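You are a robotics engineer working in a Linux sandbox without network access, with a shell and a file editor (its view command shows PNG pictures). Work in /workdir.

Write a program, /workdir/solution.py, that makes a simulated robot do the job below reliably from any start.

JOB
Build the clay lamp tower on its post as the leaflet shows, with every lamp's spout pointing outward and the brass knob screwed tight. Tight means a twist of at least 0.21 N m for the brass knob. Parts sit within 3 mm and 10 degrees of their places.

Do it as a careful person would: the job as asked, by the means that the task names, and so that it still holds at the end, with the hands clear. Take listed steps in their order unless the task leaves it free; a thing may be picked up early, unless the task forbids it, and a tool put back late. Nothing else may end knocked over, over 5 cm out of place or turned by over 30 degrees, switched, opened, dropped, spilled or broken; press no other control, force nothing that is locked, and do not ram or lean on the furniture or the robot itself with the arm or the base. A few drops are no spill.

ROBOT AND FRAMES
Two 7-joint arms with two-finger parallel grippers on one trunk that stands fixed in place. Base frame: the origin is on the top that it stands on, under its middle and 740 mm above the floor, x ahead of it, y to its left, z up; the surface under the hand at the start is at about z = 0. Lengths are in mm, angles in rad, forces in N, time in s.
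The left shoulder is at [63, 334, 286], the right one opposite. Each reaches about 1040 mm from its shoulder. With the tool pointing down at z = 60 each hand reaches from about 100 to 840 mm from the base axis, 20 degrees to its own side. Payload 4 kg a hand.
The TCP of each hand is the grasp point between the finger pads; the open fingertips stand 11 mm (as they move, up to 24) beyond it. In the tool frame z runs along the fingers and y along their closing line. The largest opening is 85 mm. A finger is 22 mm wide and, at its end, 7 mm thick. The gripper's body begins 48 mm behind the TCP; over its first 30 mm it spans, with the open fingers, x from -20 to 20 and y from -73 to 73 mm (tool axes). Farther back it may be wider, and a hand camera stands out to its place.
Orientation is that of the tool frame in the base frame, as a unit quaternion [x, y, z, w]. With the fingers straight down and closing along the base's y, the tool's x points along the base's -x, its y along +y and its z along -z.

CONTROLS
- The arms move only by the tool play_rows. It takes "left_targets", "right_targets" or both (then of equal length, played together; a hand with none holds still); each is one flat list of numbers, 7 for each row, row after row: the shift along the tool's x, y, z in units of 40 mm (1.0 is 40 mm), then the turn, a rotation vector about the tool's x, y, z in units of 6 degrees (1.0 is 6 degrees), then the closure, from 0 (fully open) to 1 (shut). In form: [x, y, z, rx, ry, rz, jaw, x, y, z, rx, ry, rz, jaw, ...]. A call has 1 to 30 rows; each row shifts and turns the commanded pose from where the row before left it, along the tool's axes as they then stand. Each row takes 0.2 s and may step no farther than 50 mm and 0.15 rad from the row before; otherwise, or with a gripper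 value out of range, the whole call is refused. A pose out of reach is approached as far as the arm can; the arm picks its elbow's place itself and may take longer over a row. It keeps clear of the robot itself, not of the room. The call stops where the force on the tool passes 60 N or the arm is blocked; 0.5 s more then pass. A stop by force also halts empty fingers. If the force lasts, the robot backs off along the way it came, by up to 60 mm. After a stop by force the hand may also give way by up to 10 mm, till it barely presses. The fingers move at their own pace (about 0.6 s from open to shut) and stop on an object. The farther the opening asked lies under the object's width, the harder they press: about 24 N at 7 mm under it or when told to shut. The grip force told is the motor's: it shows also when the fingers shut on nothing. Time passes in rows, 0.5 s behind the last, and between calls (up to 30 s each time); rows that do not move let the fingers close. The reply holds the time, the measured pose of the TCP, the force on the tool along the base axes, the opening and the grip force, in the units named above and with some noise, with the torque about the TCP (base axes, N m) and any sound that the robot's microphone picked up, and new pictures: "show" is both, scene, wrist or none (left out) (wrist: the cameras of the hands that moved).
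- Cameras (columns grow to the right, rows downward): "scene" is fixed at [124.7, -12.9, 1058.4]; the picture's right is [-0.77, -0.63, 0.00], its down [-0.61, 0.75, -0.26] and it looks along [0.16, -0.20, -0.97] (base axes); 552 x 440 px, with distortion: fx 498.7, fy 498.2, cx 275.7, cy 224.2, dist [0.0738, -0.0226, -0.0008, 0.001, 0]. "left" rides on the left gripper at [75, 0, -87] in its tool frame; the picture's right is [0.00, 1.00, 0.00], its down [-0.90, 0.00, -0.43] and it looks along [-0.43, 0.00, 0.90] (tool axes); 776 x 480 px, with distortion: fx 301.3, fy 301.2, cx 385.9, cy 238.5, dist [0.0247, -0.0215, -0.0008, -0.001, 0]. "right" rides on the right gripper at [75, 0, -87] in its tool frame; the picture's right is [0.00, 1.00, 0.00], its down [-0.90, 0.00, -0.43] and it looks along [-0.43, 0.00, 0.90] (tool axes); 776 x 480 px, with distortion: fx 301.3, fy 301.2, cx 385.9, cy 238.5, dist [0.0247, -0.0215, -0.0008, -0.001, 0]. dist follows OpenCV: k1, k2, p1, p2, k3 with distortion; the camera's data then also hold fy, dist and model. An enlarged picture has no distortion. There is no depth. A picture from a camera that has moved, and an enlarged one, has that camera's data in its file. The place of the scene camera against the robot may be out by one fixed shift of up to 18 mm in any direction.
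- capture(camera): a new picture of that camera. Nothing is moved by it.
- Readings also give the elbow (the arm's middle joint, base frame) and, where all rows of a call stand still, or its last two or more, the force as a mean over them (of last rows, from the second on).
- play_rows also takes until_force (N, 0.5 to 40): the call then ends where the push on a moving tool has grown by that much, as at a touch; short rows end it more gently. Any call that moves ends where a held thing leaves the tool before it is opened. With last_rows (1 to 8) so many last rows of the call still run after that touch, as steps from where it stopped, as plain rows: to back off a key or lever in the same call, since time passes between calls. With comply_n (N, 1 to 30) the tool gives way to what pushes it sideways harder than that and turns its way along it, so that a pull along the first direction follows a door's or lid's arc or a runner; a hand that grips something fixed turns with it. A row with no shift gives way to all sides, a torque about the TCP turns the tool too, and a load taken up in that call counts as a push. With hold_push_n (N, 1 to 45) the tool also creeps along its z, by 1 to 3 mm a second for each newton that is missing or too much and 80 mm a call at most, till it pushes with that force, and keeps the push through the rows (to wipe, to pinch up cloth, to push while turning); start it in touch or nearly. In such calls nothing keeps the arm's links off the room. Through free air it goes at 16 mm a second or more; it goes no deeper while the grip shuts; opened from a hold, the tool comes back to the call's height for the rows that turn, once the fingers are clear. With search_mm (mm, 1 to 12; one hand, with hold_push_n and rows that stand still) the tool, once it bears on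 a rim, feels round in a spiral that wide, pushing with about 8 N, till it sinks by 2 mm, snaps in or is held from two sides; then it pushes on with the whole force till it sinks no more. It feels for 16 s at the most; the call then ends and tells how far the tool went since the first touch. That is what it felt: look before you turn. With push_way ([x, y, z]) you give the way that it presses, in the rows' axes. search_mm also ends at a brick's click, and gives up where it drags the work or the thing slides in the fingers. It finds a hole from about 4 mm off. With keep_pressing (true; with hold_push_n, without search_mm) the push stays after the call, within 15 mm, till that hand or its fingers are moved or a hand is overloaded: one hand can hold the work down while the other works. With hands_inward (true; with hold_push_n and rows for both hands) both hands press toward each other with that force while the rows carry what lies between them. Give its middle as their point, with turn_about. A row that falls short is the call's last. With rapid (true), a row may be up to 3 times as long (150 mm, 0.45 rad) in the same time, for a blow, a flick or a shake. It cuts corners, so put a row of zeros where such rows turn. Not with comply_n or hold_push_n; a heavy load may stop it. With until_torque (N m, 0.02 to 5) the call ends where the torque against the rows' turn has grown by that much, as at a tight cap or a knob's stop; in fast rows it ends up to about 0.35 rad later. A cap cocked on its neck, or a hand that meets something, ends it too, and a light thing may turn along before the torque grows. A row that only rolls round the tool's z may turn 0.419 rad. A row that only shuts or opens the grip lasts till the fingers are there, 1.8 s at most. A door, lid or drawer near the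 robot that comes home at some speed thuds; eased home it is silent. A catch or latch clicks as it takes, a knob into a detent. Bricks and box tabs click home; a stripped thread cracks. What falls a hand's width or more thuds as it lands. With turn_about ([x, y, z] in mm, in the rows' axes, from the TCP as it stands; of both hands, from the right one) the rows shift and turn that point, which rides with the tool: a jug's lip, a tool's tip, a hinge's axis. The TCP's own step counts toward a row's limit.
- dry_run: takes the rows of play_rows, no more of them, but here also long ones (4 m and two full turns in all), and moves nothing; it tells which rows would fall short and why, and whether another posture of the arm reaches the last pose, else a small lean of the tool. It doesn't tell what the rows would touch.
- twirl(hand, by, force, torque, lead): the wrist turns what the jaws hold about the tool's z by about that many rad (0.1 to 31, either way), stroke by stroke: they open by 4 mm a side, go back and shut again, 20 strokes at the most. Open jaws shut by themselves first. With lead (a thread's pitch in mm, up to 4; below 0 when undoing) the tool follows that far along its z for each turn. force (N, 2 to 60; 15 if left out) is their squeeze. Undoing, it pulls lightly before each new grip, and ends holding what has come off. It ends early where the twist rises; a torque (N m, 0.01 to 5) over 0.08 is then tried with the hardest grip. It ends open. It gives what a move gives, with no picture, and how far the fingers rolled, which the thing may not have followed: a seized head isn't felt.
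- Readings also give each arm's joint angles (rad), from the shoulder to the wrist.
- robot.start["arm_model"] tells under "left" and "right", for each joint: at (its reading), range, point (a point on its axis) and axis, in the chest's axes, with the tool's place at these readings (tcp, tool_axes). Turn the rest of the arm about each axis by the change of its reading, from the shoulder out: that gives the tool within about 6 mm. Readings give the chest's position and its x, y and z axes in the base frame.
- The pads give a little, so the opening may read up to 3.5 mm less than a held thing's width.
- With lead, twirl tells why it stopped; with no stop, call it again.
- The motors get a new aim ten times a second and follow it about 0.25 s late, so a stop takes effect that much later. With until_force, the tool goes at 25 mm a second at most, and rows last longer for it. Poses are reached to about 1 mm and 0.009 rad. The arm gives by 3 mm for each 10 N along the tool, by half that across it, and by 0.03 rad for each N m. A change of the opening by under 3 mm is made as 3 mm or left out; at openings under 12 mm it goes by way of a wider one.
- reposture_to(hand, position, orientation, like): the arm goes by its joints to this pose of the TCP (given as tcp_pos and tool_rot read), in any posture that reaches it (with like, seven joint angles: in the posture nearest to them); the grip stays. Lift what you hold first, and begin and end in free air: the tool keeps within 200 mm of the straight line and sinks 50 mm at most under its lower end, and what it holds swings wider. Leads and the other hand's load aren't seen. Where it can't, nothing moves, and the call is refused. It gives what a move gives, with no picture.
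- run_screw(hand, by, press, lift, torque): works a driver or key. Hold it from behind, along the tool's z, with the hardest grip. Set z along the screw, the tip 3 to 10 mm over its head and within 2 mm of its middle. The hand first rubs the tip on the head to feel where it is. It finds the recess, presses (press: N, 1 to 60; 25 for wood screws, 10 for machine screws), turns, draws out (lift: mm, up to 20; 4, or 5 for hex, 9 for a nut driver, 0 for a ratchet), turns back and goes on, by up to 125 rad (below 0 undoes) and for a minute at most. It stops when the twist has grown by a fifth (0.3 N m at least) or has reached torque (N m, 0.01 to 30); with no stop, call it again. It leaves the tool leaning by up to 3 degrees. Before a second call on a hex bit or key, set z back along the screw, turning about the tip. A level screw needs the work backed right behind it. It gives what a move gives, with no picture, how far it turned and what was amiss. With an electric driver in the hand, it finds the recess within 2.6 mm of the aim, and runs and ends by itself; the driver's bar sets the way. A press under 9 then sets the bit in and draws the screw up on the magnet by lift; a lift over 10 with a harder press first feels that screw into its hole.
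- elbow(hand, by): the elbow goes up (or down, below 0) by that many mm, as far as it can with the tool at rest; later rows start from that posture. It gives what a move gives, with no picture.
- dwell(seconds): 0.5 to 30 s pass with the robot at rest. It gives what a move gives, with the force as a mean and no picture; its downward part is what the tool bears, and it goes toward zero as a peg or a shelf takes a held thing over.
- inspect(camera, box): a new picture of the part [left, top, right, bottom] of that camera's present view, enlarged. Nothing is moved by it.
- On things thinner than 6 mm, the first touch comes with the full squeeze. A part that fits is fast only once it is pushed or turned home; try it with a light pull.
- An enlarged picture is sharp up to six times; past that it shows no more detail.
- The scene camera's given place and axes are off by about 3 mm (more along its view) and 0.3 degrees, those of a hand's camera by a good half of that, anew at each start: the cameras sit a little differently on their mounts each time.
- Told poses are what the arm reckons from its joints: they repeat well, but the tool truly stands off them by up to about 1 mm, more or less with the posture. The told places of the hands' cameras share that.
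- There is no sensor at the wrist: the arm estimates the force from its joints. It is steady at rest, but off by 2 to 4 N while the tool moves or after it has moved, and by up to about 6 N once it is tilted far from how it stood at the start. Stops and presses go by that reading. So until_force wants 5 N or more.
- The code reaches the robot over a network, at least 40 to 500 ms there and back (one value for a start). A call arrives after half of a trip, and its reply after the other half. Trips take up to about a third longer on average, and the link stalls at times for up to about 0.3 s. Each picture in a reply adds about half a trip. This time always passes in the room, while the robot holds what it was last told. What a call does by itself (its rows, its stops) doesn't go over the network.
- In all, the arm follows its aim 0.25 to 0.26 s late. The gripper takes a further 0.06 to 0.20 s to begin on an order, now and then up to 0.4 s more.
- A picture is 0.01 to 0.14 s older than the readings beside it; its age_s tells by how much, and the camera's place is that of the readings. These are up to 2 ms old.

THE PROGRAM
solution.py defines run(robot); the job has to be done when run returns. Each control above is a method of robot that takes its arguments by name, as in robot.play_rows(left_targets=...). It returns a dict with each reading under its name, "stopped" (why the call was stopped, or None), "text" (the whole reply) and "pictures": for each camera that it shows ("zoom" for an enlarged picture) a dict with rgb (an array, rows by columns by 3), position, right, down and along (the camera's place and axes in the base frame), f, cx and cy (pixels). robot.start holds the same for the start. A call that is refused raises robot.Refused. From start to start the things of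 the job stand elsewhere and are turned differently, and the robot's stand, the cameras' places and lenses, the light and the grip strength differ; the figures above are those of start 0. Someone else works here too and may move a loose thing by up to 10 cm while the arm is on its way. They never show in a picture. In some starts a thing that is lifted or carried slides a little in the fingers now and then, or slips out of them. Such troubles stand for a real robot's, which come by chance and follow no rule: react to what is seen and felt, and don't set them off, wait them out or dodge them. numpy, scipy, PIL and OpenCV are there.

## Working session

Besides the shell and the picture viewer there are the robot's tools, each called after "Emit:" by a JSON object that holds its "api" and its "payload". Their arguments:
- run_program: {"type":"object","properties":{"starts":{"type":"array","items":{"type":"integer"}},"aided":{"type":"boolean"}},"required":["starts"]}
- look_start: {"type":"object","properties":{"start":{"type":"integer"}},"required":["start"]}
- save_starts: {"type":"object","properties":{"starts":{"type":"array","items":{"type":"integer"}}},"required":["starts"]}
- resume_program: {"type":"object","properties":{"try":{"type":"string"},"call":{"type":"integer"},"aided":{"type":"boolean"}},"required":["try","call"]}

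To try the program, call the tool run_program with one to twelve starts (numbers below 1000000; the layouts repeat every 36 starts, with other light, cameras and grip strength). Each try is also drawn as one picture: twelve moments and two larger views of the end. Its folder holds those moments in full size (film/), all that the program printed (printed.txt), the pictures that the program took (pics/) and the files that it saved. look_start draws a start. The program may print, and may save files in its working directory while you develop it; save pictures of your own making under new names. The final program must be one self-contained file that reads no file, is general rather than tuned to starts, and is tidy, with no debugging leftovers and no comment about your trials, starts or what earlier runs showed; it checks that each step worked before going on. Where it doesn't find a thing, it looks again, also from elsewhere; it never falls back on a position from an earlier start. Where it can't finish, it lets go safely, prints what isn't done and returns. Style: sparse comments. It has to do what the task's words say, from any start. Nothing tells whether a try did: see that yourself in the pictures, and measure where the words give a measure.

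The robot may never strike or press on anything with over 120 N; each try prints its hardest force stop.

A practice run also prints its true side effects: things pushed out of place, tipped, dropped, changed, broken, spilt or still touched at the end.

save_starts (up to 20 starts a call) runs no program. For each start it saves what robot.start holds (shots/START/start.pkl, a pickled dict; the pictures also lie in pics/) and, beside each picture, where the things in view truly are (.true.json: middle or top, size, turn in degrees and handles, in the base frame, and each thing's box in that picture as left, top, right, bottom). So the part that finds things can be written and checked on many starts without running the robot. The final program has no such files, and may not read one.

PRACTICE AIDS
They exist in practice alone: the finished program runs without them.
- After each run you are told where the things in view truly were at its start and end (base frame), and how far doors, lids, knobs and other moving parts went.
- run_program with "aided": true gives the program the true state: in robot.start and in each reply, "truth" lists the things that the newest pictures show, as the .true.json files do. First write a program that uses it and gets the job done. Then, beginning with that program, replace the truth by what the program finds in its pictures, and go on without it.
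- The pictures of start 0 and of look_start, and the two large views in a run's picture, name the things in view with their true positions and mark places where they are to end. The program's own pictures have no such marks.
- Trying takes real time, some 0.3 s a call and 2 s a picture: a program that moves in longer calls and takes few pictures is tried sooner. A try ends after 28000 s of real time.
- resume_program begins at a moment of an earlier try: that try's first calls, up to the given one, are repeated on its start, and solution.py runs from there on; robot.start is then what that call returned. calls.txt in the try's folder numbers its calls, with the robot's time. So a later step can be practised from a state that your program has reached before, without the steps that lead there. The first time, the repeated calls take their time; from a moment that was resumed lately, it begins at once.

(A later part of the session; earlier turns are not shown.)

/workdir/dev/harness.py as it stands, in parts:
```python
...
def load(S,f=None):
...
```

Emit:
{"api": "run_program", "payload": {"starts": [157,145,148,149,150,151,152,153,154,155,156,159], "aided": true}}

```text
start 157: the program ran to its end; ended at 1358 s after 768 calls; force stops 0; side effects: none; picture: runs/038_start157/film.png
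truly, at the start (base frame, mm): lamp tower foot middle [464.0, -238.0, 97.0], turned 86.0 degrees; short bead middle [492.0, -90.0, 26.0], turned -87.0 degrees; wide tier middle [430.0, 47.0, 28.0], turned -42.0 degrees; red oil lamp middle [294.0, -96.0, 25.0], turned -72.0 degrees; red oil lamp middle [285.0, -14.0, 25.0], turned -107.0 degrees; red oil lamp middle [239.0, 156.0, 16.0], turned -72.0 degrees; red oil lamp middle [384.0, -95.0, 25.0], turned -97.0 degrees; tall bead middle [524.0, -371.0, 35.0], turned -177.0 degrees; narrow tier middle [481.0, -507.0, 28.0], turned -3.0 degrees; yellow oil lamp middle [261.0, -389.0, 25.0], turned 114.0 degrees; yellow oil lamp middle [317.0, -464.0, 25.0], turned 2.0 degrees; yellow oil lamp middle [326.0, -533.0, 25.0], turned 98.0 degrees; yellow oil lamp middle [359.0, -369.0, 25.0], turned 5.0 degrees; brass knob middle [320.0, -626.0, 27.0], turned -73.0 degrees; narrow tier board middle [388.0, -490.0, 6.0], turned -90.0 degrees; leaflet middle [663.0, -191.0, 133.0], turned -89.0 degrees
truly, at the end (base frame, mm): lamp tower foot middle [465.0, -236.0, 97.0], turned 85.0 degrees; short bead middle [465.0, -235.0, 54.0], turned -88.0 degrees; wide tier middle [465.0, -236.0, 84.0], turned -97.0 degrees; red oil lamp middle [475.0, -157.0, 81.0], turned 173.0 degrees; red oil lamp middle [545.0, -246.0, 81.0], turned 86.0 degrees; red oil lamp middle [386.0, -227.0, 81.0], turned -96.0 degrees; red oil lamp middle [456.0, -315.0, 81.0], turned -6.0 degrees; tall bead middle [466.0, -236.0, 123.0], turned -180.0 degrees; narrow tier middle [465.0, -236.0, 162.0], turned -6.0 degrees; yellow oil lamp middle [512.0, -198.0, 159.0], turned 129.0 degrees; yellow oil lamp middle [419.0, -274.0, 159.0], turned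 -50.0 degrees; yellow oil lamp middle [428.0, -189.0, 159.0], turned -142.0 degrees; yellow oil lamp middle [503.0, -284.0, 159.0], turned 39.0 degrees; brass knob middle [465.0, -236.0, 199.0], turned -124.0 degrees; cloth middle [376.0, 352.0, 26.0], its own corners [[373.0, 353.0, 1.0], [333.0, 445.0, 10.0], [325.0, 302.0, 16.0], [321.0, 249.0, 1.0]], 20% lying open; leaflet middle [130.0, -994.0, 513.0], turned -180.0 degrees

start 145: the program ran to its end; ended at 1236 s after 746 calls; force stops 0; side effects: none; picture: runs/038_start145/film.png
truly, at the start (base frame, mm): lamp tower foot middle [321.0, 10.0, 97.0], turned -159.0 degrees; short bead middle [482.0, 163.0, 26.0], turned -89.0 degrees; wide tier middle [423.0, 302.0, 28.0], turned -44.0 degrees; red oil lamp middle [283.0, 162.0, 25.0], turned -74.0 degrees; red oil lamp middle [276.0, 244.0, 25.0], turned -109.0 degrees; red oil lamp middle [245.0, 344.0, 25.0], turned 1.0 degrees; red oil lamp middle [373.0, 161.0, 25.0], turned -99.0 degrees; tall bead middle [516.0, -157.0, 35.0], turned 158.0 degrees; narrow tier middle [493.0, -292.0, 28.0], turned -22.0 degrees; yellow oil lamp middle [289.0, -141.0, 25.0], turned -75.0 degrees; yellow oil lamp middle [348.0, -223.0, 25.0], turned -140.0 degrees; yellow oil lamp middle [255.0, -315.0, 25.0], turned 107.0 degrees; yellow oil lamp middle [379.0, -134.0, 25.0], turned -100.0 degrees; brass knob middle [314.0, -397.0, 11.0], turned -56.0 degrees; wide tier board middle [379.0, 266.0, 6.0], turned -89.0 degrees; leaflet middle [671.0, 20.0, 133.0], turned -89.0 degrees
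truly, at the end (base frame, mm): lamp tower foot middle [321.0, 10.0, 97.0], turned -159.0 degrees; short bead middle [321.0, 10.0, 54.0], turned -119.0 degrees; wide tier middle [322.0, 10.0, 84.0], turned -71.0 degrees; red oil lamp middle [348.0, -66.0, 81.0], turned 19.0 degrees; red oil lamp middle [296.0, 85.0, 81.0], turned -161.0 degrees; red oil lamp middle [247.0, -17.0, 81.0], turned -71.0 degrees; red oil lamp middle [398.0, 36.0, 81.0], turned 109.0 degrees; tall bead middle [321.0, 10.0, 123.0], turned 128.0 degrees; narrow tier middle [322.0, 10.0, 162.0], turned 20.0 degrees; yellow oil lamp middle [378.0, -16.0, 159.0], turned 65.0 degrees; yellow oil lamp middle [297.0, -46.0, 159.0], turned -24.0 degrees; yellow oil lamp middle [348.0, 65.0, 159.0], turned 155.0 degrees; yellow oil lamp middle [267.0, 35.0, 159.0], turned -115.0 degrees; brass knob middle [321.0, 10.0, 199.0], turned 38.0 degrees; cloth middle [376.0, 602.0, 26.0], its own corners [[372.0, 603.0, 1.0], [332.0, 695.0, 10.0], [325.0, 553.0, 16.0], [320.0, 499.0, 1.0]], 20% lying open; narrow tier board middle [388.0, -240.0, 6.0], turned -90.0 degrees

start 148: the program ran to its end; ended at 1192 s after 856 calls; force stops 0; side effects: none; picture: runs/038_start148/film.png
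truly, at the start (base frame, mm): lamp tower foot middle [422.0, -197.0, 97.0], turned -94.0 degrees; short bead middle [490.0, -42.0, 26.0], turned -89.0 degrees; wide tier middle [432.0, 97.0, 28.0], turned -44.0 degrees; red oil lamp middle [291.0, -42.0, 25.0], turned -74.0 degrees; red oil lamp middle [285.0, 41.0, 25.0], turned -109.0 degrees; red oil lamp middle [236.0, 158.0, 19.0], turned 100.0 degrees; red oil lamp middle [381.0, -43.0, 25.0], turned -99.0 degrees; tall bead middle [460.0, -381.0, 35.0], turned -15.0 degrees; narrow tier middle [449.0, -524.0, 28.0], turned -14.0 degrees; yellow oil lamp middle [278.0, -321.0, 25.0], turned 160.0 degrees; yellow oil lamp middle [272.0, -415.0, 25.0], turned -114.0 degrees; yellow oil lamp middle [269.0, -501.0, 25.0], turned -64.0 degrees; yellow oil lamp middle [372.0, -338.0, 25.0], turned -104.0 degrees; brass knob middle [268.0, -622.0, 11.0], turned -39.0 degrees; narrow tier board middle [374.0, -444.0, 6.0], turned -94.0 degrees; wide tier board middle [388.0, 61.0, 6.0], turned -89.0 degrees
truly, at the end (base frame, mm): lamp tower foot middle [423.0, -197.0, 97.0], turned -94.0 degrees; short bead middle [423.0, -196.0, 54.0], turned -83.0 degrees; wide tier middle [423.0, -197.0, 84.0], turned -94.0 degrees; red oil lamp middle [344.0, -191.0, 81.0], turned -95.0 degrees; red oil lamp middle [429.0, -117.0, 81.0], turned 176.0 degrees; red oil lamp middle [417.0, -276.0, 81.0], turned -6.0 degrees; red oil lamp middle [504.0, -202.0, 81.0], turned 86.0 degrees; tall bead middle [423.0, -197.0, 123.0], turned 16.0 degrees; narrow tier middle [423.0, -197.0, 162.0], turned -6.0 degrees; yellow oil lamp middle [461.0, -244.0, 159.0], turned 37.0 degrees; yellow oil lamp middle [385.0, -150.0, 159.0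], turned -139.0 degrees; yellow oil lamp middle [376.0, -235.0, 159.0], turned -51.0 degrees; yellow oil lamp middle [471.0, -158.0, 159.0], turned 129.0 degrees; brass knob middle [423.0, -197.0, 199.0], turned -58.0 degrees; cloth middle [376.0, 402.0, 26.0], its own corners [[372.0, 403.0, 1.0], [333.0, 495.0, 10.0], [325.0, 353.0, 16.0], [320.0, 299.0, 1.0]], 20% lying open; narrow tier board middle [374.0, -444.0, 6.0], turned -94.0 degrees
Trouble: the short bead slipped from the fingers
Trouble: the yellow lamp has been moved

start 149: the program ran to its end; ended at 1194 s after 855 calls; force stops 0; side effects: none; picture: runs/038_start149/film.png
truly, at the start (base frame, mm): lamp tower foot middle [324.0, 197.0, 97.0], turned -177.0 degrees; short bead middle [388.0, 355.0, 26.0], turned -90.0 degrees; wide tier middle [333.0, 495.0, 28.0], turned -45.0 degrees; red oil lamp middle [189.0, 359.0, 25.0], turned -75.0 degrees; red oil lamp middle [184.0, 441.0, 25.0], turned -110.0 degrees; red oil lamp middle [147.0, 569.0, 25.0], turned -121.0 degrees; red oil lamp middle [279.0, 356.0, 25.0], turned -100.0 degrees; tall bead middle [199.0, -19.0, 35.0], turned 99.0 degrees; narrow tier middle [406.0, -117.0, 28.0], turned -89.0 degrees; yellow oil lamp middle [211.0, 62.0, 25.0], turned 0.0 degrees; yellow oil lamp middle [396.0, -9.0, 25.0], turned -106.0 degrees; yellow oil lamp middle [180.0, -111.0, 25.0], turned 166.0 degrees; yellow oil lamp middle [284.0, -101.0, 25.0], turned 142.0 degrees; brass knob middle [140.0, -198.0, 15.0], turned -92.0 degrees; leaflet middle [558.0, 210.0, 133.0], turned -90.0 degrees; narrow tier board middle [288.0, -40.0, 6.0], turned -90.0 degrees
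truly, at the end (base frame, mm): lamp tower foot middle [324.0, 197.0, 97.0], turned -177.0 degrees; short bead middle [325.0, 196.0, 54.0], turned -120.0 degrees; wide tier middle [325.0, 197.0, 84.0], turned -87.0 degrees; red oil lamp middle [329.0, 117.0, 81.0], turned 2.0 degrees; red oil lamp middle [321.0, 276.0, 81.0], turned -176.0 degrees; red oil lamp middle [404.0, 201.0, 81.0], turned 94.0 degrees; red oil lamp middle [245.0, 192.0, 81.0], turned -86.0 degrees; tall bead middle [325.0, 197.0, 123.0], turned 128.0 degrees; narrow tier middle [324.0, 197.0, 162.0], turned -87.0 degrees; yellow oil lamp middle [278.0, 238.0, 159.0], turned -131.0 degrees; yellow oil lamp middle [364.0, 243.0, 159.0], turned 138.0 degrees; yellow oil lamp middle [283.0, 152.0, 159.0], turned -41.0 degrees; yellow oil lamp middle [368.0, 156.0, 159.0], turned 48.0 degrees; brass knob middle [324.0, 197.0, 199.0], turned -5.0 degrees; cloth middle [276.0, 802.0, 26.0], its own corners [[272.0, 803.0, 1.0], [232.0, 895.0, 10.0], [225.0, 753.0, 16.0], [220.0, 699.0, 1.0]], 20% lying open; narrow tier board middle [288.0, -40.0, 6.0], turned -90.0 degrees

start 150: the program crashed; ended at 945 s after 716 calls; force stops 0; side effects: none; picture: runs/038_start150/film.png
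truly, at the start (base frame, mm): lamp tower foot middle [366.0, -140.0, 97.0], turned -97.0 degrees; short bead middle [420.0, 17.0, 26.0], turned -89.0 degrees; wide tier middle [362.0, 156.0, 28.0], turned -44.0 degrees; red oil lamp middle [221.0, 18.0, 25.0], turned -74.0 degrees; red oil lamp middle [214.0, 100.0, 25.0], turned -109.0 degrees; red oil lamp middle [216.0, 179.0, 25.0], turned -59.0 degrees; red oil lamp middle [311.0, 16.0, 25.0], turned -99.0 degrees; tall bead middle [409.0, -306.0, 35.0], turned -47.0 degrees; narrow tier middle [441.0, -476.0, 28.0], turned 106.0 degrees; yellow oil lamp middle [228.0, -366.0, 25.0], turned 41.0 degrees; yellow oil lamp middle [321.0, -443.0, 25.0], turned 100.0 degrees; yellow oil lamp middle [185.0, -453.0, 13.0], turned -84.0 degrees; yellow oil lamp middle [333.0, -319.0, 25.0], turned -116.0 degrees; brass knob middle [273.0, -523.0, 27.0], turned -44.0 degrees; leaflet middle [613.0, -129.0, 133.0], turned -91.0 degrees; narrow tier board middle [343.0, -388.0, 6.0], turned -91.0 degrees
truly, at the end (base frame, mm): lamp tower foot middle [366.0, -140.0, 97.0], turned -97.0 degrees; short bead middle [367.0, -141.0, 54.0], turned -90.0 degrees; wide tier middle [366.0, -140.0, 84.0], turned -7.0 degrees; red oil lamp middle [287.0, -131.0, 82.0], turned -96.0 degrees; red oil lamp middle [357.0, -219.0, 82.0], turned -6.0 degrees; red oil lamp middle [376.0, -61.0, 82.0], turned 173.0 degrees; red oil lamp middle [445.0, -149.0, 82.0], turned 83.0 degrees; tall bead middle [367.0, -140.0, 123.0], turned -18.0 degrees; narrow tier middle [367.0, -140.0, 162.0], turned 173.0 degrees; yellow oil lamp middle [404.0, -189.0, 160.0], turned 39.0 degrees; yellow oil lamp middle [329.0, -92.0, 160.0], turned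 -142.0 degrees; yellow oil lamp middle [415.0, -103.0, 160.0], turned 128.0 degrees; yellow oil lamp middle [318.0, -178.0, 160.0], turned -53.0 degrees; brass knob middle [366.0, -140.0, 205.0], turned 147.0 degrees; leaflet middle [613.0, -129.0, 133.0], turned -91.0 degrees; cloth middle [326.0, 452.0, 26.0], its own corners [[322.0, 453.0, 1.0], [283.0, 545.0, 10.0], [275.0, 403.0, 16.0], [270.0, 349.0, 1.0]], 20% lying open
Traceback (most recent call last):
  File "solution.py", line 1852, in run
    job.build()
    ~~~~~~~~~^^
  File "solution.py", line 1839, in build
    self.insist(self.tighten)
    ~~~~~~~~~~~^^^^^^^^^^^^^^
  File "solution.py", line 1822, in insist
    return step()
  File "solution.py", line 1794, in tighten
    knob_angle(self, arm, "before")  # dev
    ~~~~~~~~~~^^^^^^^^^^^^^^^^^^^^^
  File "solution.py", line 194, in knob_angle
    t = {x["name"]: x["yaw"] for x in job.robot.capture(camera=arm.hand).get("truth") or []}
                    ~^^^^^^^
KeyError: 'yaw'

start 151: the program ran to its end; ended at 1253 s after 927 calls; force stops 0; side effects: none; picture: runs/038_start151/film.png
truly, at the start (base frame, mm): lamp tower foot middle [441.0, -185.0, 97.0], turned 10.0 degrees; short bead middle [488.0, -45.0, 26.0], turned -90.0 degrees; wide tier middle [433.0, 95.0, 28.0], turned -45.0 degrees; red oil lamp middle [251.0, -74.0, 25.0], turned 19.0 degrees; red oil lamp middle [238.0, 3.0, 19.0], turned 86.0 degrees; red oil lamp middle [247.0, 183.0, 25.0], turned -24.0 degrees; red oil lamp middle [379.0, -44.0, 25.0], turned -100.0 degrees; tall bead middle [485.0, -361.0, 35.0], turned -153.0 degrees; narrow tier middle [465.0, -497.0, 28.0], turned 165.0 degrees; yellow oil lamp middle [264.0, -340.0,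 25.0], turned 154.0 degrees; yellow oil lamp middle [263.0, -426.0, 25.0], turned 172.0 degrees; yellow oil lamp middle [336.0, -444.0, 25.0], turned -46.0 degrees; yellow oil lamp middle [389.0, -352.0, 25.0], turned -105.0 degrees; brass knob middle [325.0, -552.0, 27.0], turned -48.0 degrees; narrow tier board middle [389.0, -458.0, 6.0], turned -95.0 degrees; wide tier board middle [388.0, 60.0, 6.0], turned -90.0 degrees
truly, at the end (base frame, mm): lamp tower foot middle [441.0, -186.0, 97.0], turned 10.0 degrees; short bead middle [441.0, -186.0, 54.0], turned -90.0 degrees; wide tier middle [442.0, -186.0, 84.0], turned -80.0 degrees; red oil lamp middle [455.0, -265.0, 81.0], turned 10.0 degrees; red oil lamp middle [428.0, -108.0, 81.0], turned -171.0 degrees; red oil lamp middle [364.0, -200.0, 81.0], turned -81.0 degrees; red oil lamp middle [521.0, -172.0, 81.0], turned 101.0 degrees; tall bead middle [441.0, -187.0, 123.0], turned -93.0 degrees; narrow tier middle [442.0, -186.0, 162.0], turned -170.0 degrees; yellow oil lamp middle [477.0, -137.0, 159.0], turned 145.0 degrees; yellow oil lamp middle [392.0, -152.0, 159.0], turned -126.0 degrees; yellow oil lamp middle [407.0, -237.0, 159.0], turned -36.0 degrees; yellow oil lamp middle [492.0, -222.0, 159.0], turned 56.0 degrees; brass knob middle [441.0, -186.0, 199.0], turned -134.0 degrees; cloth middle [376.0, 402.0, 26.0], its own corners [[373.0, 403.0, 1.0], [333.0, 495.0, 10.0], [325.0, 352.0, 16.0], [321.0, 299.0, 1.0]], 20% lying open; narrow tier board middle [389.0, -459.0, 6.0], turned -95.0 degrees
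Trouble: the wide tier slipped from the fingers
Trouble: the fingers met something on the way to the narrow tier
Trouble: the narrow tier slipped from the fingers

start 152: the program ran to its end; ended at 1227 s after 882 calls; force stops 0; side effects: none; picture: runs/038_start152/film.png
truly, at the start (base frame, mm): lamp tower foot middle [215.0, 15.0, 97.0], turned -83.0 degrees; short bead middle [360.0, 89.0, 20.0], turned -176.0 degrees; wide tier middle [402.0, 354.0, 28.0], turned -170.0 degrees; red oil lamp middle [151.0, 163.0, 25.0], turned 169.0 degrees; red oil lamp middle [184.0, 241.0, 25.0], turned -110.0 degrees; red oil lamp middle [136.0, 325.0, 17.0], turned -161.0 degrees; red oil lamp middle [279.0, 156.0, 25.0], turned -100.0 degrees; tall bead middle [369.0, -119.0, 35.0], turned 138.0 degrees; narrow tier middle [400.0, -322.0, 28.0], turned -84.0 degrees; yellow oil lamp middle [153.0, -120.0, 25.0], turned -140.0 degrees; yellow oil lamp middle [150.0, -210.0, 25.0], turned 145.0 degrees; yellow oil lamp middle [188.0, -304.0, 25.0], turned -60.0 degrees; yellow oil lamp middle [279.0, -134.0, 25.0], turned -100.0 degrees; brass knob middle [171.0, -403.0, 15.0], turned -143.0 degrees; leaflet middle [560.0, -16.0, 133.0], turned -95.0 degrees; narrow tier board middle [288.0, -240.0, 6.0], turned -90.0 degrees
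truly, at the end (base frame, mm): lamp tower foot middle [214.0, 16.0, 97.0], turned -84.0 degrees; short bead middle [213.0, 16.0, 54.0], turned 33.0 degrees; wide tier middle [214.0, 16.0, 84.0], turned 94.0 degrees; red oil lamp middle [294.0, 22.0, 81.0], turned 94.0 degrees; red oil lamp middle [208.0, 96.0, 81.0], turned -176.0 degrees; red oil lamp middle [135.0, 10.0, 81.0], turned -82.0 degrees; red oil lamp middle [220.0, -64.0, 81.0], turned 4.0 degrees; tall bead middle [214.0, 16.0, 123.0], turned 167.0 degrees; narrow tier middle [213.0, 16.0, 162.0], turned 6.0 degrees; yellow oil lamp middle [167.0, 56.0, 159.0], turned -129.0 degrees; yellow oil lamp middle [252.0, 63.0, 159.0], turned 140.0 degrees; yellow oil lamp middle [175.0, -30.0, 159.0], turned -40.0 degrees; yellow oil lamp middle [260.0, -22.0, 159.0], turned 52.0 degrees; brass knob middle [214.0, 16.0, 199.0], turned 37.0 degrees; cloth middle [276.0, 602.0, 26.0], its own corners [[273.0, 603.0, 1.0], [233.0, 695.0, 10.0], [225.0, 552.0, 16.0], [221.0, 499.0, 1.0]], 20% lying open; narrow tier board middle [288.0, -240.0, 6.0], turned -90.0 degrees

start 153: the program ran to its end; ended at 1060 s after 773 calls; force stops 0; side effects: none; picture: runs/038_start153/film.png
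truly, at the start (base frame, mm): lamp tower foot middle [444.0, -196.0, 97.0], turned -95.0 degrees; short bead middle [493.0, -18.0, 26.0], turned 172.0 degrees; wide tier middle [479.0, 160.0, 28.0], turned 8.0 degrees; red oil lamp middle [282.0, -29.0, 25.0], turned -111.0 degrees; red oil lamp middle [282.0, 64.0, 25.0], turned -113.0 degrees; red oil lamp middle [289.0, 142.0, 25.0], turned -63.0 degrees; red oil lamp middle [382.0, -41.0, 25.0], turned -116.0 degrees; tall bead middle [568.0, -506.0, 20.0], turned -93.0 degrees; narrow tier middle [433.0, -475.0, 28.0], turned -90.0 degrees; yellow oil lamp middle [299.0, -315.0, 25.0], turned 158.0 degrees; yellow oil lamp middle [284.0, -419.0, 25.0], turned -110.0 degrees; yellow oil lamp middle [248.0, -521.0, 25.0], turned -125.0 degrees; yellow oil lamp middle [414.0, -339.0, 25.0], turned -162.0 degrees; brass knob middle [343.0, -555.0, 33.0], turned 90.0 degrees; narrow tier board middle [388.0, -440.0, 6.0], turned -90.0 degrees; leaflet middle [676.0, -237.0, 133.0], turned -89.0 degrees
truly, at the end (base frame, mm): lamp tower foot middle [443.0, -195.0, 97.0], turned -97.0 degrees; short bead middle [444.0, -195.0, 54.0], turned 171.0 degrees; wide tier middle [443.0, -194.0, 84.0], turned -7.0 degrees; red oil lamp middle [364.0, -185.0, 81.0], turned -92.0 degrees; red oil lamp middle [454.0, -115.0, 81.0], turned 173.0 degrees; red oil lamp middle [434.0, -273.0, 81.0], turned -8.0 degrees; red oil lamp middle [523.0, -204.0, 81.0], turned 85.0 degrees; tall bead middle [444.0, -195.0, 123.0], turned -118.0 degrees; narrow tier middle [444.0, -194.0, 162.0], turned -9.0 degrees; yellow oil lamp middle [408.0, -145.0, 159.0], turned -143.0 degrees; yellow oil lamp middle [480.0, -243.0, 159.0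], turned 38.0 degrees; yellow oil lamp middle [394.0, -230.0, 159.0], turned -53.0 degrees; yellow oil lamp middle [493.0, -158.0, 159.0], turned 125.0 degrees; brass knob middle [443.0, -195.0, 199.0], turned 134.0 degrees; cloth middle [376.0, 402.0, 26.0], its own corners [[372.0, 403.0, 1.0], [333.0, 495.0, 10.0], [325.0, 353.0, 16.0], [320.0, 299.0, 1.0]], 20% lying open; narrow tier board middle [388.0, -440.0, 6.0], turned -90.0 degrees

start 154: the program ran to its end; ended at 980 s after 703 calls; force stops 0; side effects: none; picture: runs/038_start154/film.png
truly, at the start (base frame, mm): lamp tower foot middle [387.0, -175.0, 97.0], turned -91.0 degrees; short bead middle [507.0, -58.0, 26.0], turned 81.0 degrees; wide tier middle [462.0, 175.0, 28.0], turned -88.0 degrees; red oil lamp middle [290.0, -40.0, 25.0], turned -70.0 degrees; red oil lamp middle [277.0, 42.0, 25.0], turned -105.0 degrees; red oil lamp middle [274.0, 120.0, 25.0], turned -55.0 degrees; red oil lamp middle [379.0, -35.0, 25.0], turned -95.0 degrees; tall bead middle [488.0, -366.0, 35.0], turned 153.0 degrees; narrow tier middle [441.0, -472.0, 28.0], turned -90.0 degrees; yellow oil lamp middle [297.0, -338.0, 25.0], turned -75.0 degrees; yellow oil lamp middle [293.0, -416.0, 25.0], turned -110.0 degrees; yellow oil lamp middle [296.0, -501.0, 25.0], turned -60.0 degrees; yellow oil lamp middle [399.0, -310.0, 25.0], turned -77.0 degrees; brass knob middle [418.0, -609.0, 21.0], turned -63.0 degrees; narrow tier board middle [396.0, -437.0, 6.0], turned -90.0 degrees; wide tier board middle [379.0, 69.0, 6.0], turned -85.0 degrees
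truly, at the end (base frame, mm): lamp tower foot middle [388.0, -175.0, 97.0], turned -91.0 degrees; short bead middle [388.0, -175.0, 54.0], turned 79.0 degrees; wide tier middle [388.0, -175.0, 84.0], turned -91.0 degrees; red oil lamp middle [387.0, -255.0, 81.0], turned -1.0 degrees; red oil lamp middle [390.0, -96.0, 81.0], turned 179.0 degrees; red oil lamp middle [309.0, -174.0, 81.0], turned -91.0 degrees; red oil lamp middle [469.0, -177.0, 81.0], turned 89.0 degrees; tall bead middle [388.0, -176.0, 123.0], turned -177.0 degrees; narrow tier middle [388.0, -175.0, 162.0], turned -3.0 degrees; yellow oil lamp middle [343.0, -217.0, 159.0], turned -48.0 degrees; yellow oil lamp middle [348.0, -131.0, 159.0], turned -137.0 degrees; yellow oil lamp middle [429.0, -221.0, 159.0], turned 41.0 degrees; yellow oil lamp middle [434.0, -135.0, 159.0], turned 133.0 degrees; brass knob middle [388.0, -175.0, 199.0], turned 14.0 degrees; cloth middle [376.0, 402.0, 26.0], its own corners [[372.0, 403.0, 1.0], [333.0, 495.0, 10.0], [325.0, 353.0, 16.0], [320.0, 299.0, 1.0]], 20% lying open; narrow tier board middle [396.0, -437.0, 6.0], turned -90.0 degrees

start 155: the program ran to its end; ended at 1199 s after 926 calls; force stops 0; side effects: none; picture: runs/038_start155/film.png
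truly, at the start (base frame, mm): lamp tower foot middle [401.0, -190.0, 97.0], turned -96.0 degrees; short bead middle [459.0, -25.0, 26.0], turned -86.0 degrees; wide tier middle [396.0, 111.0, 28.0], turned -41.0 degrees; red oil lamp middle [261.0, -34.0, 25.0], turned -71.0 degrees; red oil lamp middle [251.0, 48.0, 25.0], turned -106.0 degrees; red oil lamp middle [249.0, 127.0, 25.0], turned -56.0 degrees; red oil lamp middle [351.0, -32.0, 25.0], turned -96.0 degrees; tall bead middle [503.0, -326.0, 35.0], turned -163.0 degrees; narrow tier middle [398.0, -443.0, 28.0], turned 99.0 degrees; yellow oil lamp middle [253.0, -315.0, 25.0], turned 7.0 degrees; yellow oil lamp middle [276.0, -418.0, 25.0], turned -112.0 degrees; yellow oil lamp middle [277.0, -503.0, 25.0], turned -62.0 degrees; yellow oil lamp middle [408.0, -319.0, 25.0], turned 104.0 degrees; brass knob middle [429.0, -576.0, 27.0], turned -83.0 degrees; narrow tier board middle [379.0, -442.0, 6.0], turned -92.0 degrees; leaflet middle [666.0, -237.0, 133.0], turned -88.0 degrees
truly, at the end (base frame, mm): lamp tower foot middle [401.0, -190.0, 97.0], turned -96.0 degrees; short bead middle [400.0, -189.0, 54.0], turned -106.0 degrees; wide tier middle [401.0, -190.0, 84.0], turned -96.0 degrees; red oil lamp middle [410.0, -110.0, 81.0], turned 174.0 degrees; red oil lamp middle [481.0, -198.0, 81.0], turned 84.0 degrees; red oil lamp middle [322.0, -181.0, 81.0], turned -96.0 degrees; red oil lamp middle [393.0, -269.0, 81.0], turned -6.0 degrees; tall bead middle [402.0, -190.0, 123.0], turned -133.0 degrees; narrow tier middle [401.0, -190.0, 162.0], turned 176.0 degrees; yellow oil lamp middle [442.0, -236.0, 159.0], turned 41.0 degrees; yellow oil lamp middle [362.0, -143.0, 159.0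], turned -139.0 degrees; yellow oil lamp middle [356.0, -230.0, 159.0], turned -50.0 degrees; yellow oil lamp middle [448.0, -150.0, 159.0], turned 128.0 degrees; brass knob middle [401.0, -190.0, 199.0], turned -111.0 degrees; cloth middle [376.0, 402.0, 26.0], its own corners [[372.0, 403.0, 1.0], [333.0, 495.0, 10.0], [325.0, 353.0, 16.0], [320.0, 299.0, 1.0]], 20% lying open; narrow tier board middle [379.0, -442.0, 6.0], turned -92.0 degrees
Trouble: the short bead slipped from the fingers
Trouble: the narrow tier has been moved

start 156: the program ran to its end; ended at 954 s after 735 calls; force stops 0; side effects: none; picture: runs/038_start156/film.png
truly, at the start (base frame, mm): lamp tower foot middle [394.0, -190.0, 97.0], turned -93.0 degrees; short bead middle [477.0, -57.0, 26.0], turned -90.0 degrees; wide tier middle [422.0, 83.0, 28.0], turned -45.0 degrees; red oil lamp middle [278.0, -52.0, 25.0], turned -75.0 degrees; red oil lamp middle [273.0, 30.0, 25.0], turned -110.0 degrees; red oil lamp middle [277.0, 109.0, 25.0], turned -60.0 degrees; red oil lamp middle [368.0, -56.0, 25.0], turned -100.0 degrees; tall bead middle [474.0, -376.0, 35.0], turned -32.0 degrees; narrow tier middle [424.0, -488.0, 28.0], turned 159.0 degrees; yellow oil lamp middle [274.0, -338.0, 25.0], turned -79.0 degrees; yellow oil lamp middle [263.0, -416.0, 25.0], turned -114.0 degrees; yellow oil lamp middle [261.0, -501.0, 25.0], turned -64.0 degrees; yellow oil lamp middle [394.0, -319.0, 25.0], turned -102.0 degrees; leaflet middle [669.0, -122.0, 133.0], turned -88.0 degrees; narrow tier board middle [365.0, -444.0, 6.0], turned -94.0 degrees; wide tier board middle [377.0, 49.0, 6.0], turned -90.0 degrees
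truly, at the end (base frame, mm): lamp tower foot middle [393.0, -189.0, 97.0], turned -93.0 degrees; short bead middle [393.0, -189.0, 54.0], turned -60.0 degrees; wide tier middle [394.0, -189.0, 84.0], turned -3.0 degrees; red oil lamp middle [390.0, -269.0, 81.0], turned -3.0 degrees; red oil lamp middle [397.0, -109.0, 81.0], turned 177.0 degrees; red oil lamp middle [314.0, -185.0, 81.0], turned -94.0 degrees; red oil lamp middle [474.0, -193.0, 81.0], turned 88.0 degrees; tall bead middle [393.0, -189.0, 123.0], turned -1.0 degrees; narrow tier middle [393.0, -189.0, 162.0], turned 177.0 degrees; yellow oil lamp middle [348.0, -230.0, 159.0], turned -48.0 degrees; yellow oil lamp middle [352.0, -143.0, 159.0], turned -137.0 degrees; yellow oil lamp middle [438.0, -148.0, 159.0], turned 131.0 degrees; yellow oil lamp middle [434.0, -234.0, 159.0], turned 43.0 degrees; brass knob middle [393.0, -189.0, 199.0], turned 37.0 degrees; cloth middle [376.0, 402.0, 26.0], its own corners [[373.0, 403.0, 1.0], [333.0, 495.0, 10.0], [325.0, 352.0, 16.0], [321.0, 299.0, 1.0]], 20% lying open; narrow tier board middle [365.0, -444.0, 6.0], turned -94.0 degrees

start 159: the program ran to its end; ended at 1319 s after 1008 calls; force stops 0; side effects: none; picture: runs/038_start159/film.png
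truly, at the start (base frame, mm): lamp tower foot middle [247.0, 112.0, 97.0], turned -175.0 degrees; short bead middle [419.0, 160.0, 14.0], turned -31.0 degrees; wide tier middle [333.0, 395.0, 28.0], turned -45.0 degrees; red oil lamp middle [189.0, 259.0, 25.0], turned -75.0 degrees; red oil lamp middle [184.0, 341.0, 25.0], turned -110.0 degrees; red oil lamp middle [188.0, 420.0, 25.0], turned -60.0 degrees; red oil lamp middle [279.0, 256.0, 25.0], turned -100.0 degrees; tall bead middle [362.0, -7.0, 35.0], turned -85.0 degrees; narrow tier middle [385.0, -207.0, 28.0], turned -164.0 degrees; yellow oil lamp middle [170.0, -32.0, 25.0], turned -32.0 degrees; yellow oil lamp middle [184.0, -118.0, 25.0], turned -110.0 degrees; yellow oil lamp middle [153.0, -202.0, 25.0], turned -36.0 degrees; yellow oil lamp middle [282.0, -53.0, 25.0], turned 82.0 degrees; brass knob middle [154.0, -274.0, 27.0], turned -96.0 degrees; wide tier board middle [288.0, 360.0, 6.0], turned -90.0 degrees; leaflet middle [576.0, 149.0, 133.0], turned -92.0 degrees
truly, at the end (base frame, mm): lamp tower foot middle [246.0, 113.0, 97.0], turned -175.0 degrees; short bead middle [246.0, 113.0, 54.0], turned -1.0 degrees; wide tier middle [247.0, 113.0, 84.0], turned -175.0 degrees; red oil lamp middle [254.0, 33.0, 82.0], turned 5.0 degrees; red oil lamp middle [167.0, 105.0, 82.0], turned -83.0 degrees; red oil lamp middle [327.0, 120.0, 82.0], turned 94.0 degrees; red oil lamp middle [239.0, 193.0, 82.0], turned -176.0 degrees; tall bead middle [247.0, 113.0, 123.0], turned -85.0 degrees; narrow tier middle [246.0, 113.0, 162.0], turned -83.0 degrees; yellow oil lamp middle [198.0, 151.0, 160.0], turned -130.0 degrees; yellow oil lamp middle [284.0, 161.0, 160.0], turned 142.0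 degrees; yellow oil lamp middle [209.0, 65.0, 160.0], turned -39.0 degrees; yellow oil lamp middle [294.0, 75.0, 160.0], turned 53.0 degrees; brass knob middle [121.0, -295.0, 11.0], turned 74.0 degrees; cloth middle [276.0, 702.0, 26.0], its own corners [[273.0, 703.0, 1.0], [233.0, 795.0, 10.0], [225.0, 652.0, 16.0], [221.0, 599.0, 1.0]], 20% lying open; wide tier board middle [288.0, 360.0, 6.0], turned -90.0 degrees
Trouble: there is no way to take the brass knob
Trouble: there is no way to take the brass knob
Trouble: there is no way to take the brass knob
Trouble: there is no way to take the brass knob
Trouble: there is no way to take the brass knob
Trouble: there is no way to take the brass knob
Trouble: there is no way to take the brass knob
Not finished, as there is no way to take the brass knob. Still to do: brass knob, tightening the knob.
```

```bash
cd /workdir && sed -i 's/t = {x\["name"\]: x\["yaw"\] for x in job.robot/t = {x["name"]: x.get("yaw") for x in job.robot/' src/05_dev.py && for d in runs/038_*; do echo "== $d: $(grep -E 'KNOB|wring' $d/log.txt | sed -E 's/^ *[0-9]+ +//' | tr '\n' '|')"; done; grep -n -i "knob" runs/038_start159/log.txt | cut -c1-220 | head -50
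```

```text
== runs/038_start145: KNOB before excess 0 foot -159.0|KNOB twirled excess 20 foot -159.0|wring True 23.7 29.9 -0.578|KNOB twirled excess 22 foot -159.0|wring False 7.5 29.9 -0.154|KNOB after excess 22 foot -159.0|
== runs/038_start148: KNOB before excess 0 foot -94.0|KNOB twirled excess 16 foot -94.0|wring True 23.6 29.5 -0.66|KNOB twirled excess 16 foot -94.0|wring True 23.1 29.2 -0.405|KNOB after excess 17 foot -94.0|
== runs/038_start149: KNOB before excess 0 foot -177.0|KNOB twirled excess 18 foot -177.0|wring False 7.3 29.3 0.646|KNOB after excess 19 foot -177.0|
== runs/038_start150: 
== runs/038_start151: KNOB before excess 0 foot 10.0|KNOB twirled excess 20 foot 10.0|wring True 23.8 30.1 -0.897|KNOB twirled excess 21 foot 10.0|wring True 23.8 29.5 -0.487|KNOB after excess 22 foot 10.0|
== runs/038_start152: KNOB before excess 0 foot -83.0|KNOB twirled excess 19 foot -83.0|wring True 23.7 29.9 1.004|KNOB twirled excess 20 foot -84.0|wring True 23.7 29.9 0.611|KNOB after excess 21 foot -84.0|
== runs/038_start153: KNOB before excess 0 foot -95.0|KNOB twirled excess 20 foot -95.0|wring False 13.0 29.2 -0.677|KNOB after excess 22 foot -97.0|
== runs/038_start154: KNOB before excess 0 foot -91.0|KNOB twirled excess 18 foot -91.0|wring True 23.8 30.0 -0.757|KNOB twirled excess 22 foot -91.0|wring False 2.1 29.2 -0.063|KNOB after excess 22 foot -91.0|
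== runs/038_start155: KNOB before excess 0 foot -96.0|KNOB twirled excess 22 foot -96.0|wring False 5.4 29.3 -0.316|KNOB after excess 22 foot -96.0|
== runs/038_start156: KNOB before excess 0 foot -93.0|KNOB twirled excess 17 foot -93.0|wring False 7.0 29.1 -0.616|KNOB after excess 17 foot -93.0|
== runs/038_start157: KNOB before excess 0 foot 86.0|KNOB twirled excess 25 foot 86.0|wring False 7.1 29.3 -0.412|KNOB after excess 25 foot 85.0|
== runs/038_start159: 
257:  943    look brass knob [0. 0. 0.]
258:  945    look brass knob [  0. 150.   0.]
259:  945    examine brass knob m0.53 n89 err [-0.3  1.   0.5] tilt 114/115 dyaw 0.0 #720
262:  960 TROUBLE there is no way to take the brass knob
275: 1003    look brass knob [50.  0.  0.]
276: 1005    look brass knob [200. -50.   0.]
277: 1005    examine brass knob m0.63 n94 err [0.4 1.1 0.2] tilt 114/115 dyaw 0.0 #767
278: 1017 TROUBLE there is no way to take the brass knob
291: 1053    off: brass knob [ 116.8 -282.9   13.9] err [-4.2 12.1  2.9] tilt 57/115 dyaw 0.0
292: 1062    look brass knob [50.  0.  0.]
293: 1064    look brass knob [200.   0.   0.]
294: 1064    examine brass knob m0.72 n92 err [0.2 1.3 0.2] tilt 113/115 dyaw 0.0 #813
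295: 1076 TROUBLE there is no way to take the brass knob
308: 1120    look brass knob [50. 50. 50.]
309: 1122    look brass knob [200.  50.   0.]
310: 1122    examine brass knob m1.00 n91 err [0.3 1.5 0.1] tilt 115/115 dyaw 0.0 #859
313: 1137 TROUBLE there is no way to take the brass knob
326: 1171    off: brass knob [ 118.  -282.6   15.5] err [-3.  12.4  4.5] tilt 54/115 dyaw 0.0
327: 1181    look brass knob [50. 50. 50.]
328: 1183    look brass knob [ 100. -100.   50.]
329: 1183    examine brass knob m0.73 n91 err [0.  1.4 0.1] tilt 114/115 dyaw 0.0 #906
332: 1196 TROUBLE there is no way to take the brass knob
345: 1232    off: brass knob [ 116.9 -283.    13.7] err [-4.1 12.   2.7] tilt 57/115 dyaw 0.0
346: 1242    look brass knob [100. -50.   0.]
347: 1244    look brass knob [100. 100.   0.]
348: 1244    examine brass knob m0.85 n92 err [0.  1.7 0.5] tilt 113/115 dyaw 0.0 #953
349: 1257 TROUBLE there is no way to take the brass knob
362: 1300    look brass knob [100. -50.   0.]
363: 1302    look brass knob [100. 100.  50.]
364: 1302    examine brass knob m0.77 n90 err [0.2 1.5 0.2] tilt 113/115 dyaw 0.0 #999
367: 1316 TROUBLE there is no way to take the brass knob
```

View /workdir/runs/038_start159/film.png

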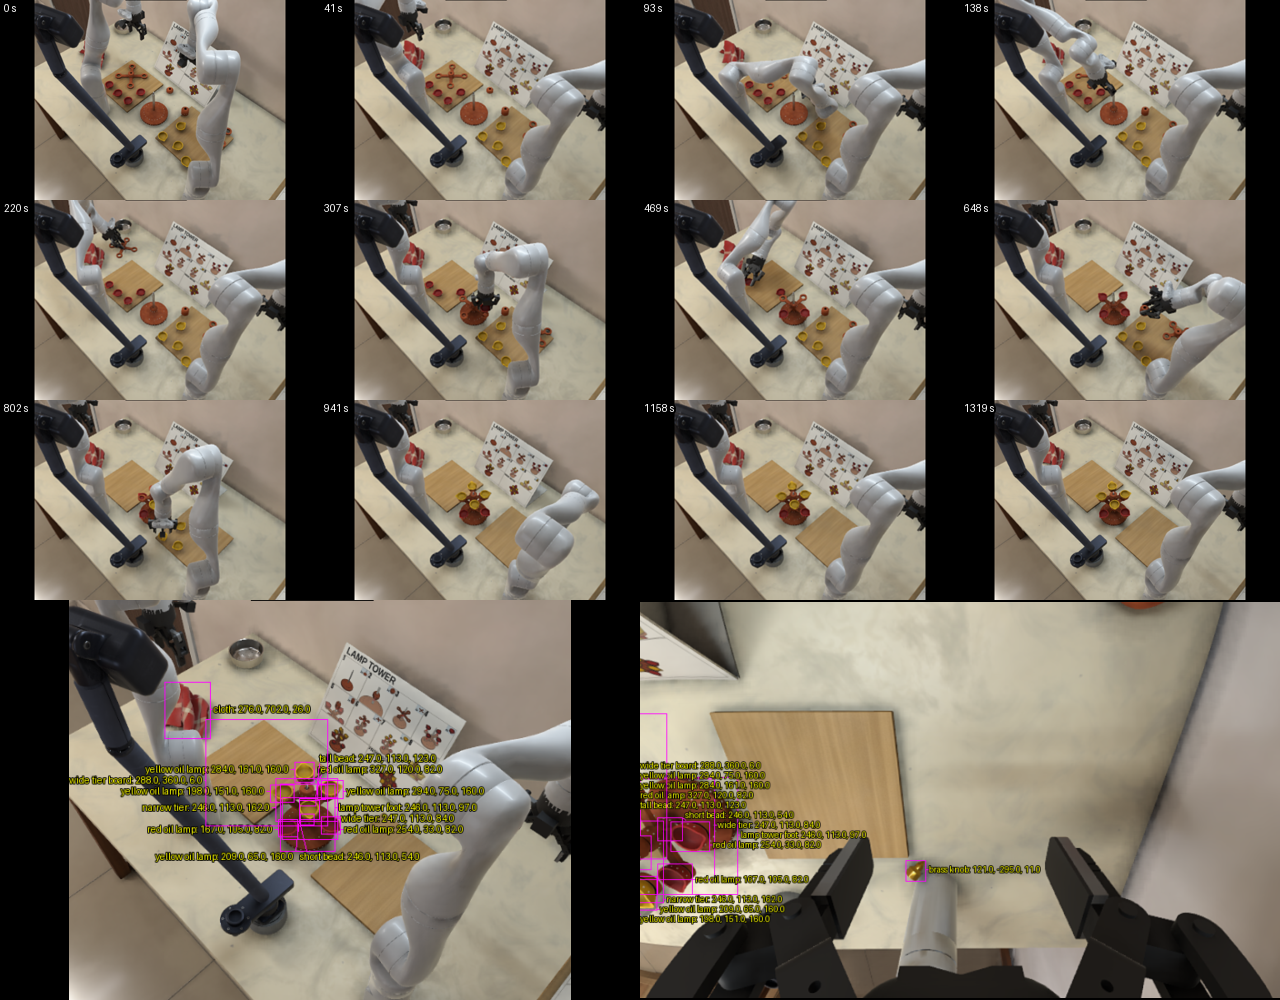

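```bash
cd /workdir && sed -n 1,14p runs/038_start159/log.txt | cut -c1-200; ls runs/038_start159/pics | wc -l; ls runs/038_start159/pics | head; ls runs/038_start159 | head -40; python3 - <<'E'
import glob,json,os
last=None
for f in sorted(glob.glob('/workdir/runs/038_start159/pics/*.true.json'), key=lambda f:int(os.path.basename(f).split('_')[0])):
    d=json.load(open(f))
    for t in d['things']:
        if t['name']=='brass knob':
            k=(t['centre'],t['tilt'],t['yaw'])
            if k!=last: print(os.path.basename(f),d['time_s'],k); last=k
E
ls runs | grep -E "start(15|51|87|123)$"
```

```text
   16 centre [250. 116.]
   19    unwind left [-0.1 -0.1  0.9  1.8  0.   1.3  1. ]
   22       -> [-0.6 -0.   0.4  1.8  0.   1.3  1. ] [219.6 586.  324.5]
   25    unwind right [ 0.3  0.1  0.5  1.7 -0.   1.3  0.2]
   28       -> [-0.1  0.1  0.1  1.7 -0.   1.3  0.2] [ 396.7 -380.9  325. ]
   43    unwind left [-0.1 -0.1  0.9  1.8  0.   1.3  1. ]
   46       -> [-0.7 -0.   0.3  1.8  0.   1.3  1. ] [220.7 587.  324.1]
   60 survey: 15 things; offsets [2.2 0.8 1.1] [-0.4 -0.3  1. ] real 80
   75    look short bead [0. 0. 0.]
   77    look short bead [150.   0.   0.]
   77    bore 2.00 tilt 0 [419.3 161.6  14. ]
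   77    bore 2.00 tilt 0 [419.3 161.6  14. ]
   77    bore 2.00 tilt 0 [419.3 161.6  14. ]
   77    examine short bead m0.29 n64 err [ 0.3  1.6 -0. ] tilt 0/0 dyaw 0.0 #54
476
000_left.json
000_left.png
000_right.json
000_right.png
000_scene.json
000_scene.png
002_left.json
002_left.png
006_left.json
006_left.png
calls.txt
film
film.png
log.txt
o_0045_map.jpg
o_0054_examine_shortbead.jpg
o_0059_confirm_shortbead.jpg
o_0062_confirm_shortbead.jpg
o_0074_tower_foot.jpg
o_0077_follow_shortbead.jpg
o_0094_tower_foot.jpg
o_0096_post.jpg
o_0105_examine_widetier.jpg
o_0110_confirm_widetier.jpg
o_0113_confirm_widetier.jpg
o_0119_follow_widetier.jpg
o_0122_follow_widetier.jpg
o_0138_tower_foot.jpg
o_0140_post.jpg
o_0149_examine_widetier.jpg
o_0154_confirm_widetier.jpg
o_0157_confirm_widetier.jpg
o_0169_tower_foot.jpg
o_0172_follow_widetier.jpg
o_0184_verify_widetier.jpg
o_0195_examine_redlamp.jpg
o_0203_confirm_redlamp.jpg
o_0206_confirm_redlamp.jpg
o_0215_tower_widetier.jpg
o_0218_follow_redlamp.jpg
o_0230_verify_redlamp.jpg
o_0240_examine_redlamp.jpg
o_0245_confirm_redlamp.jpg
o_0248_confirm_redlamp.jpg
o_0257_tower_widetier.jpg
o_0260_follow_redlamp.jpg
o_0272_verify_redlamp.jpg
o_0283_examine_redlamp.jpg
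o_0290_confirm_redlamp.jpg
o_0293_confirm_redlamp.jpg
008_start15
014_start15
016_start15
021_start51
022_start51
023_start51
027_start51
028_start51
028_start87
```

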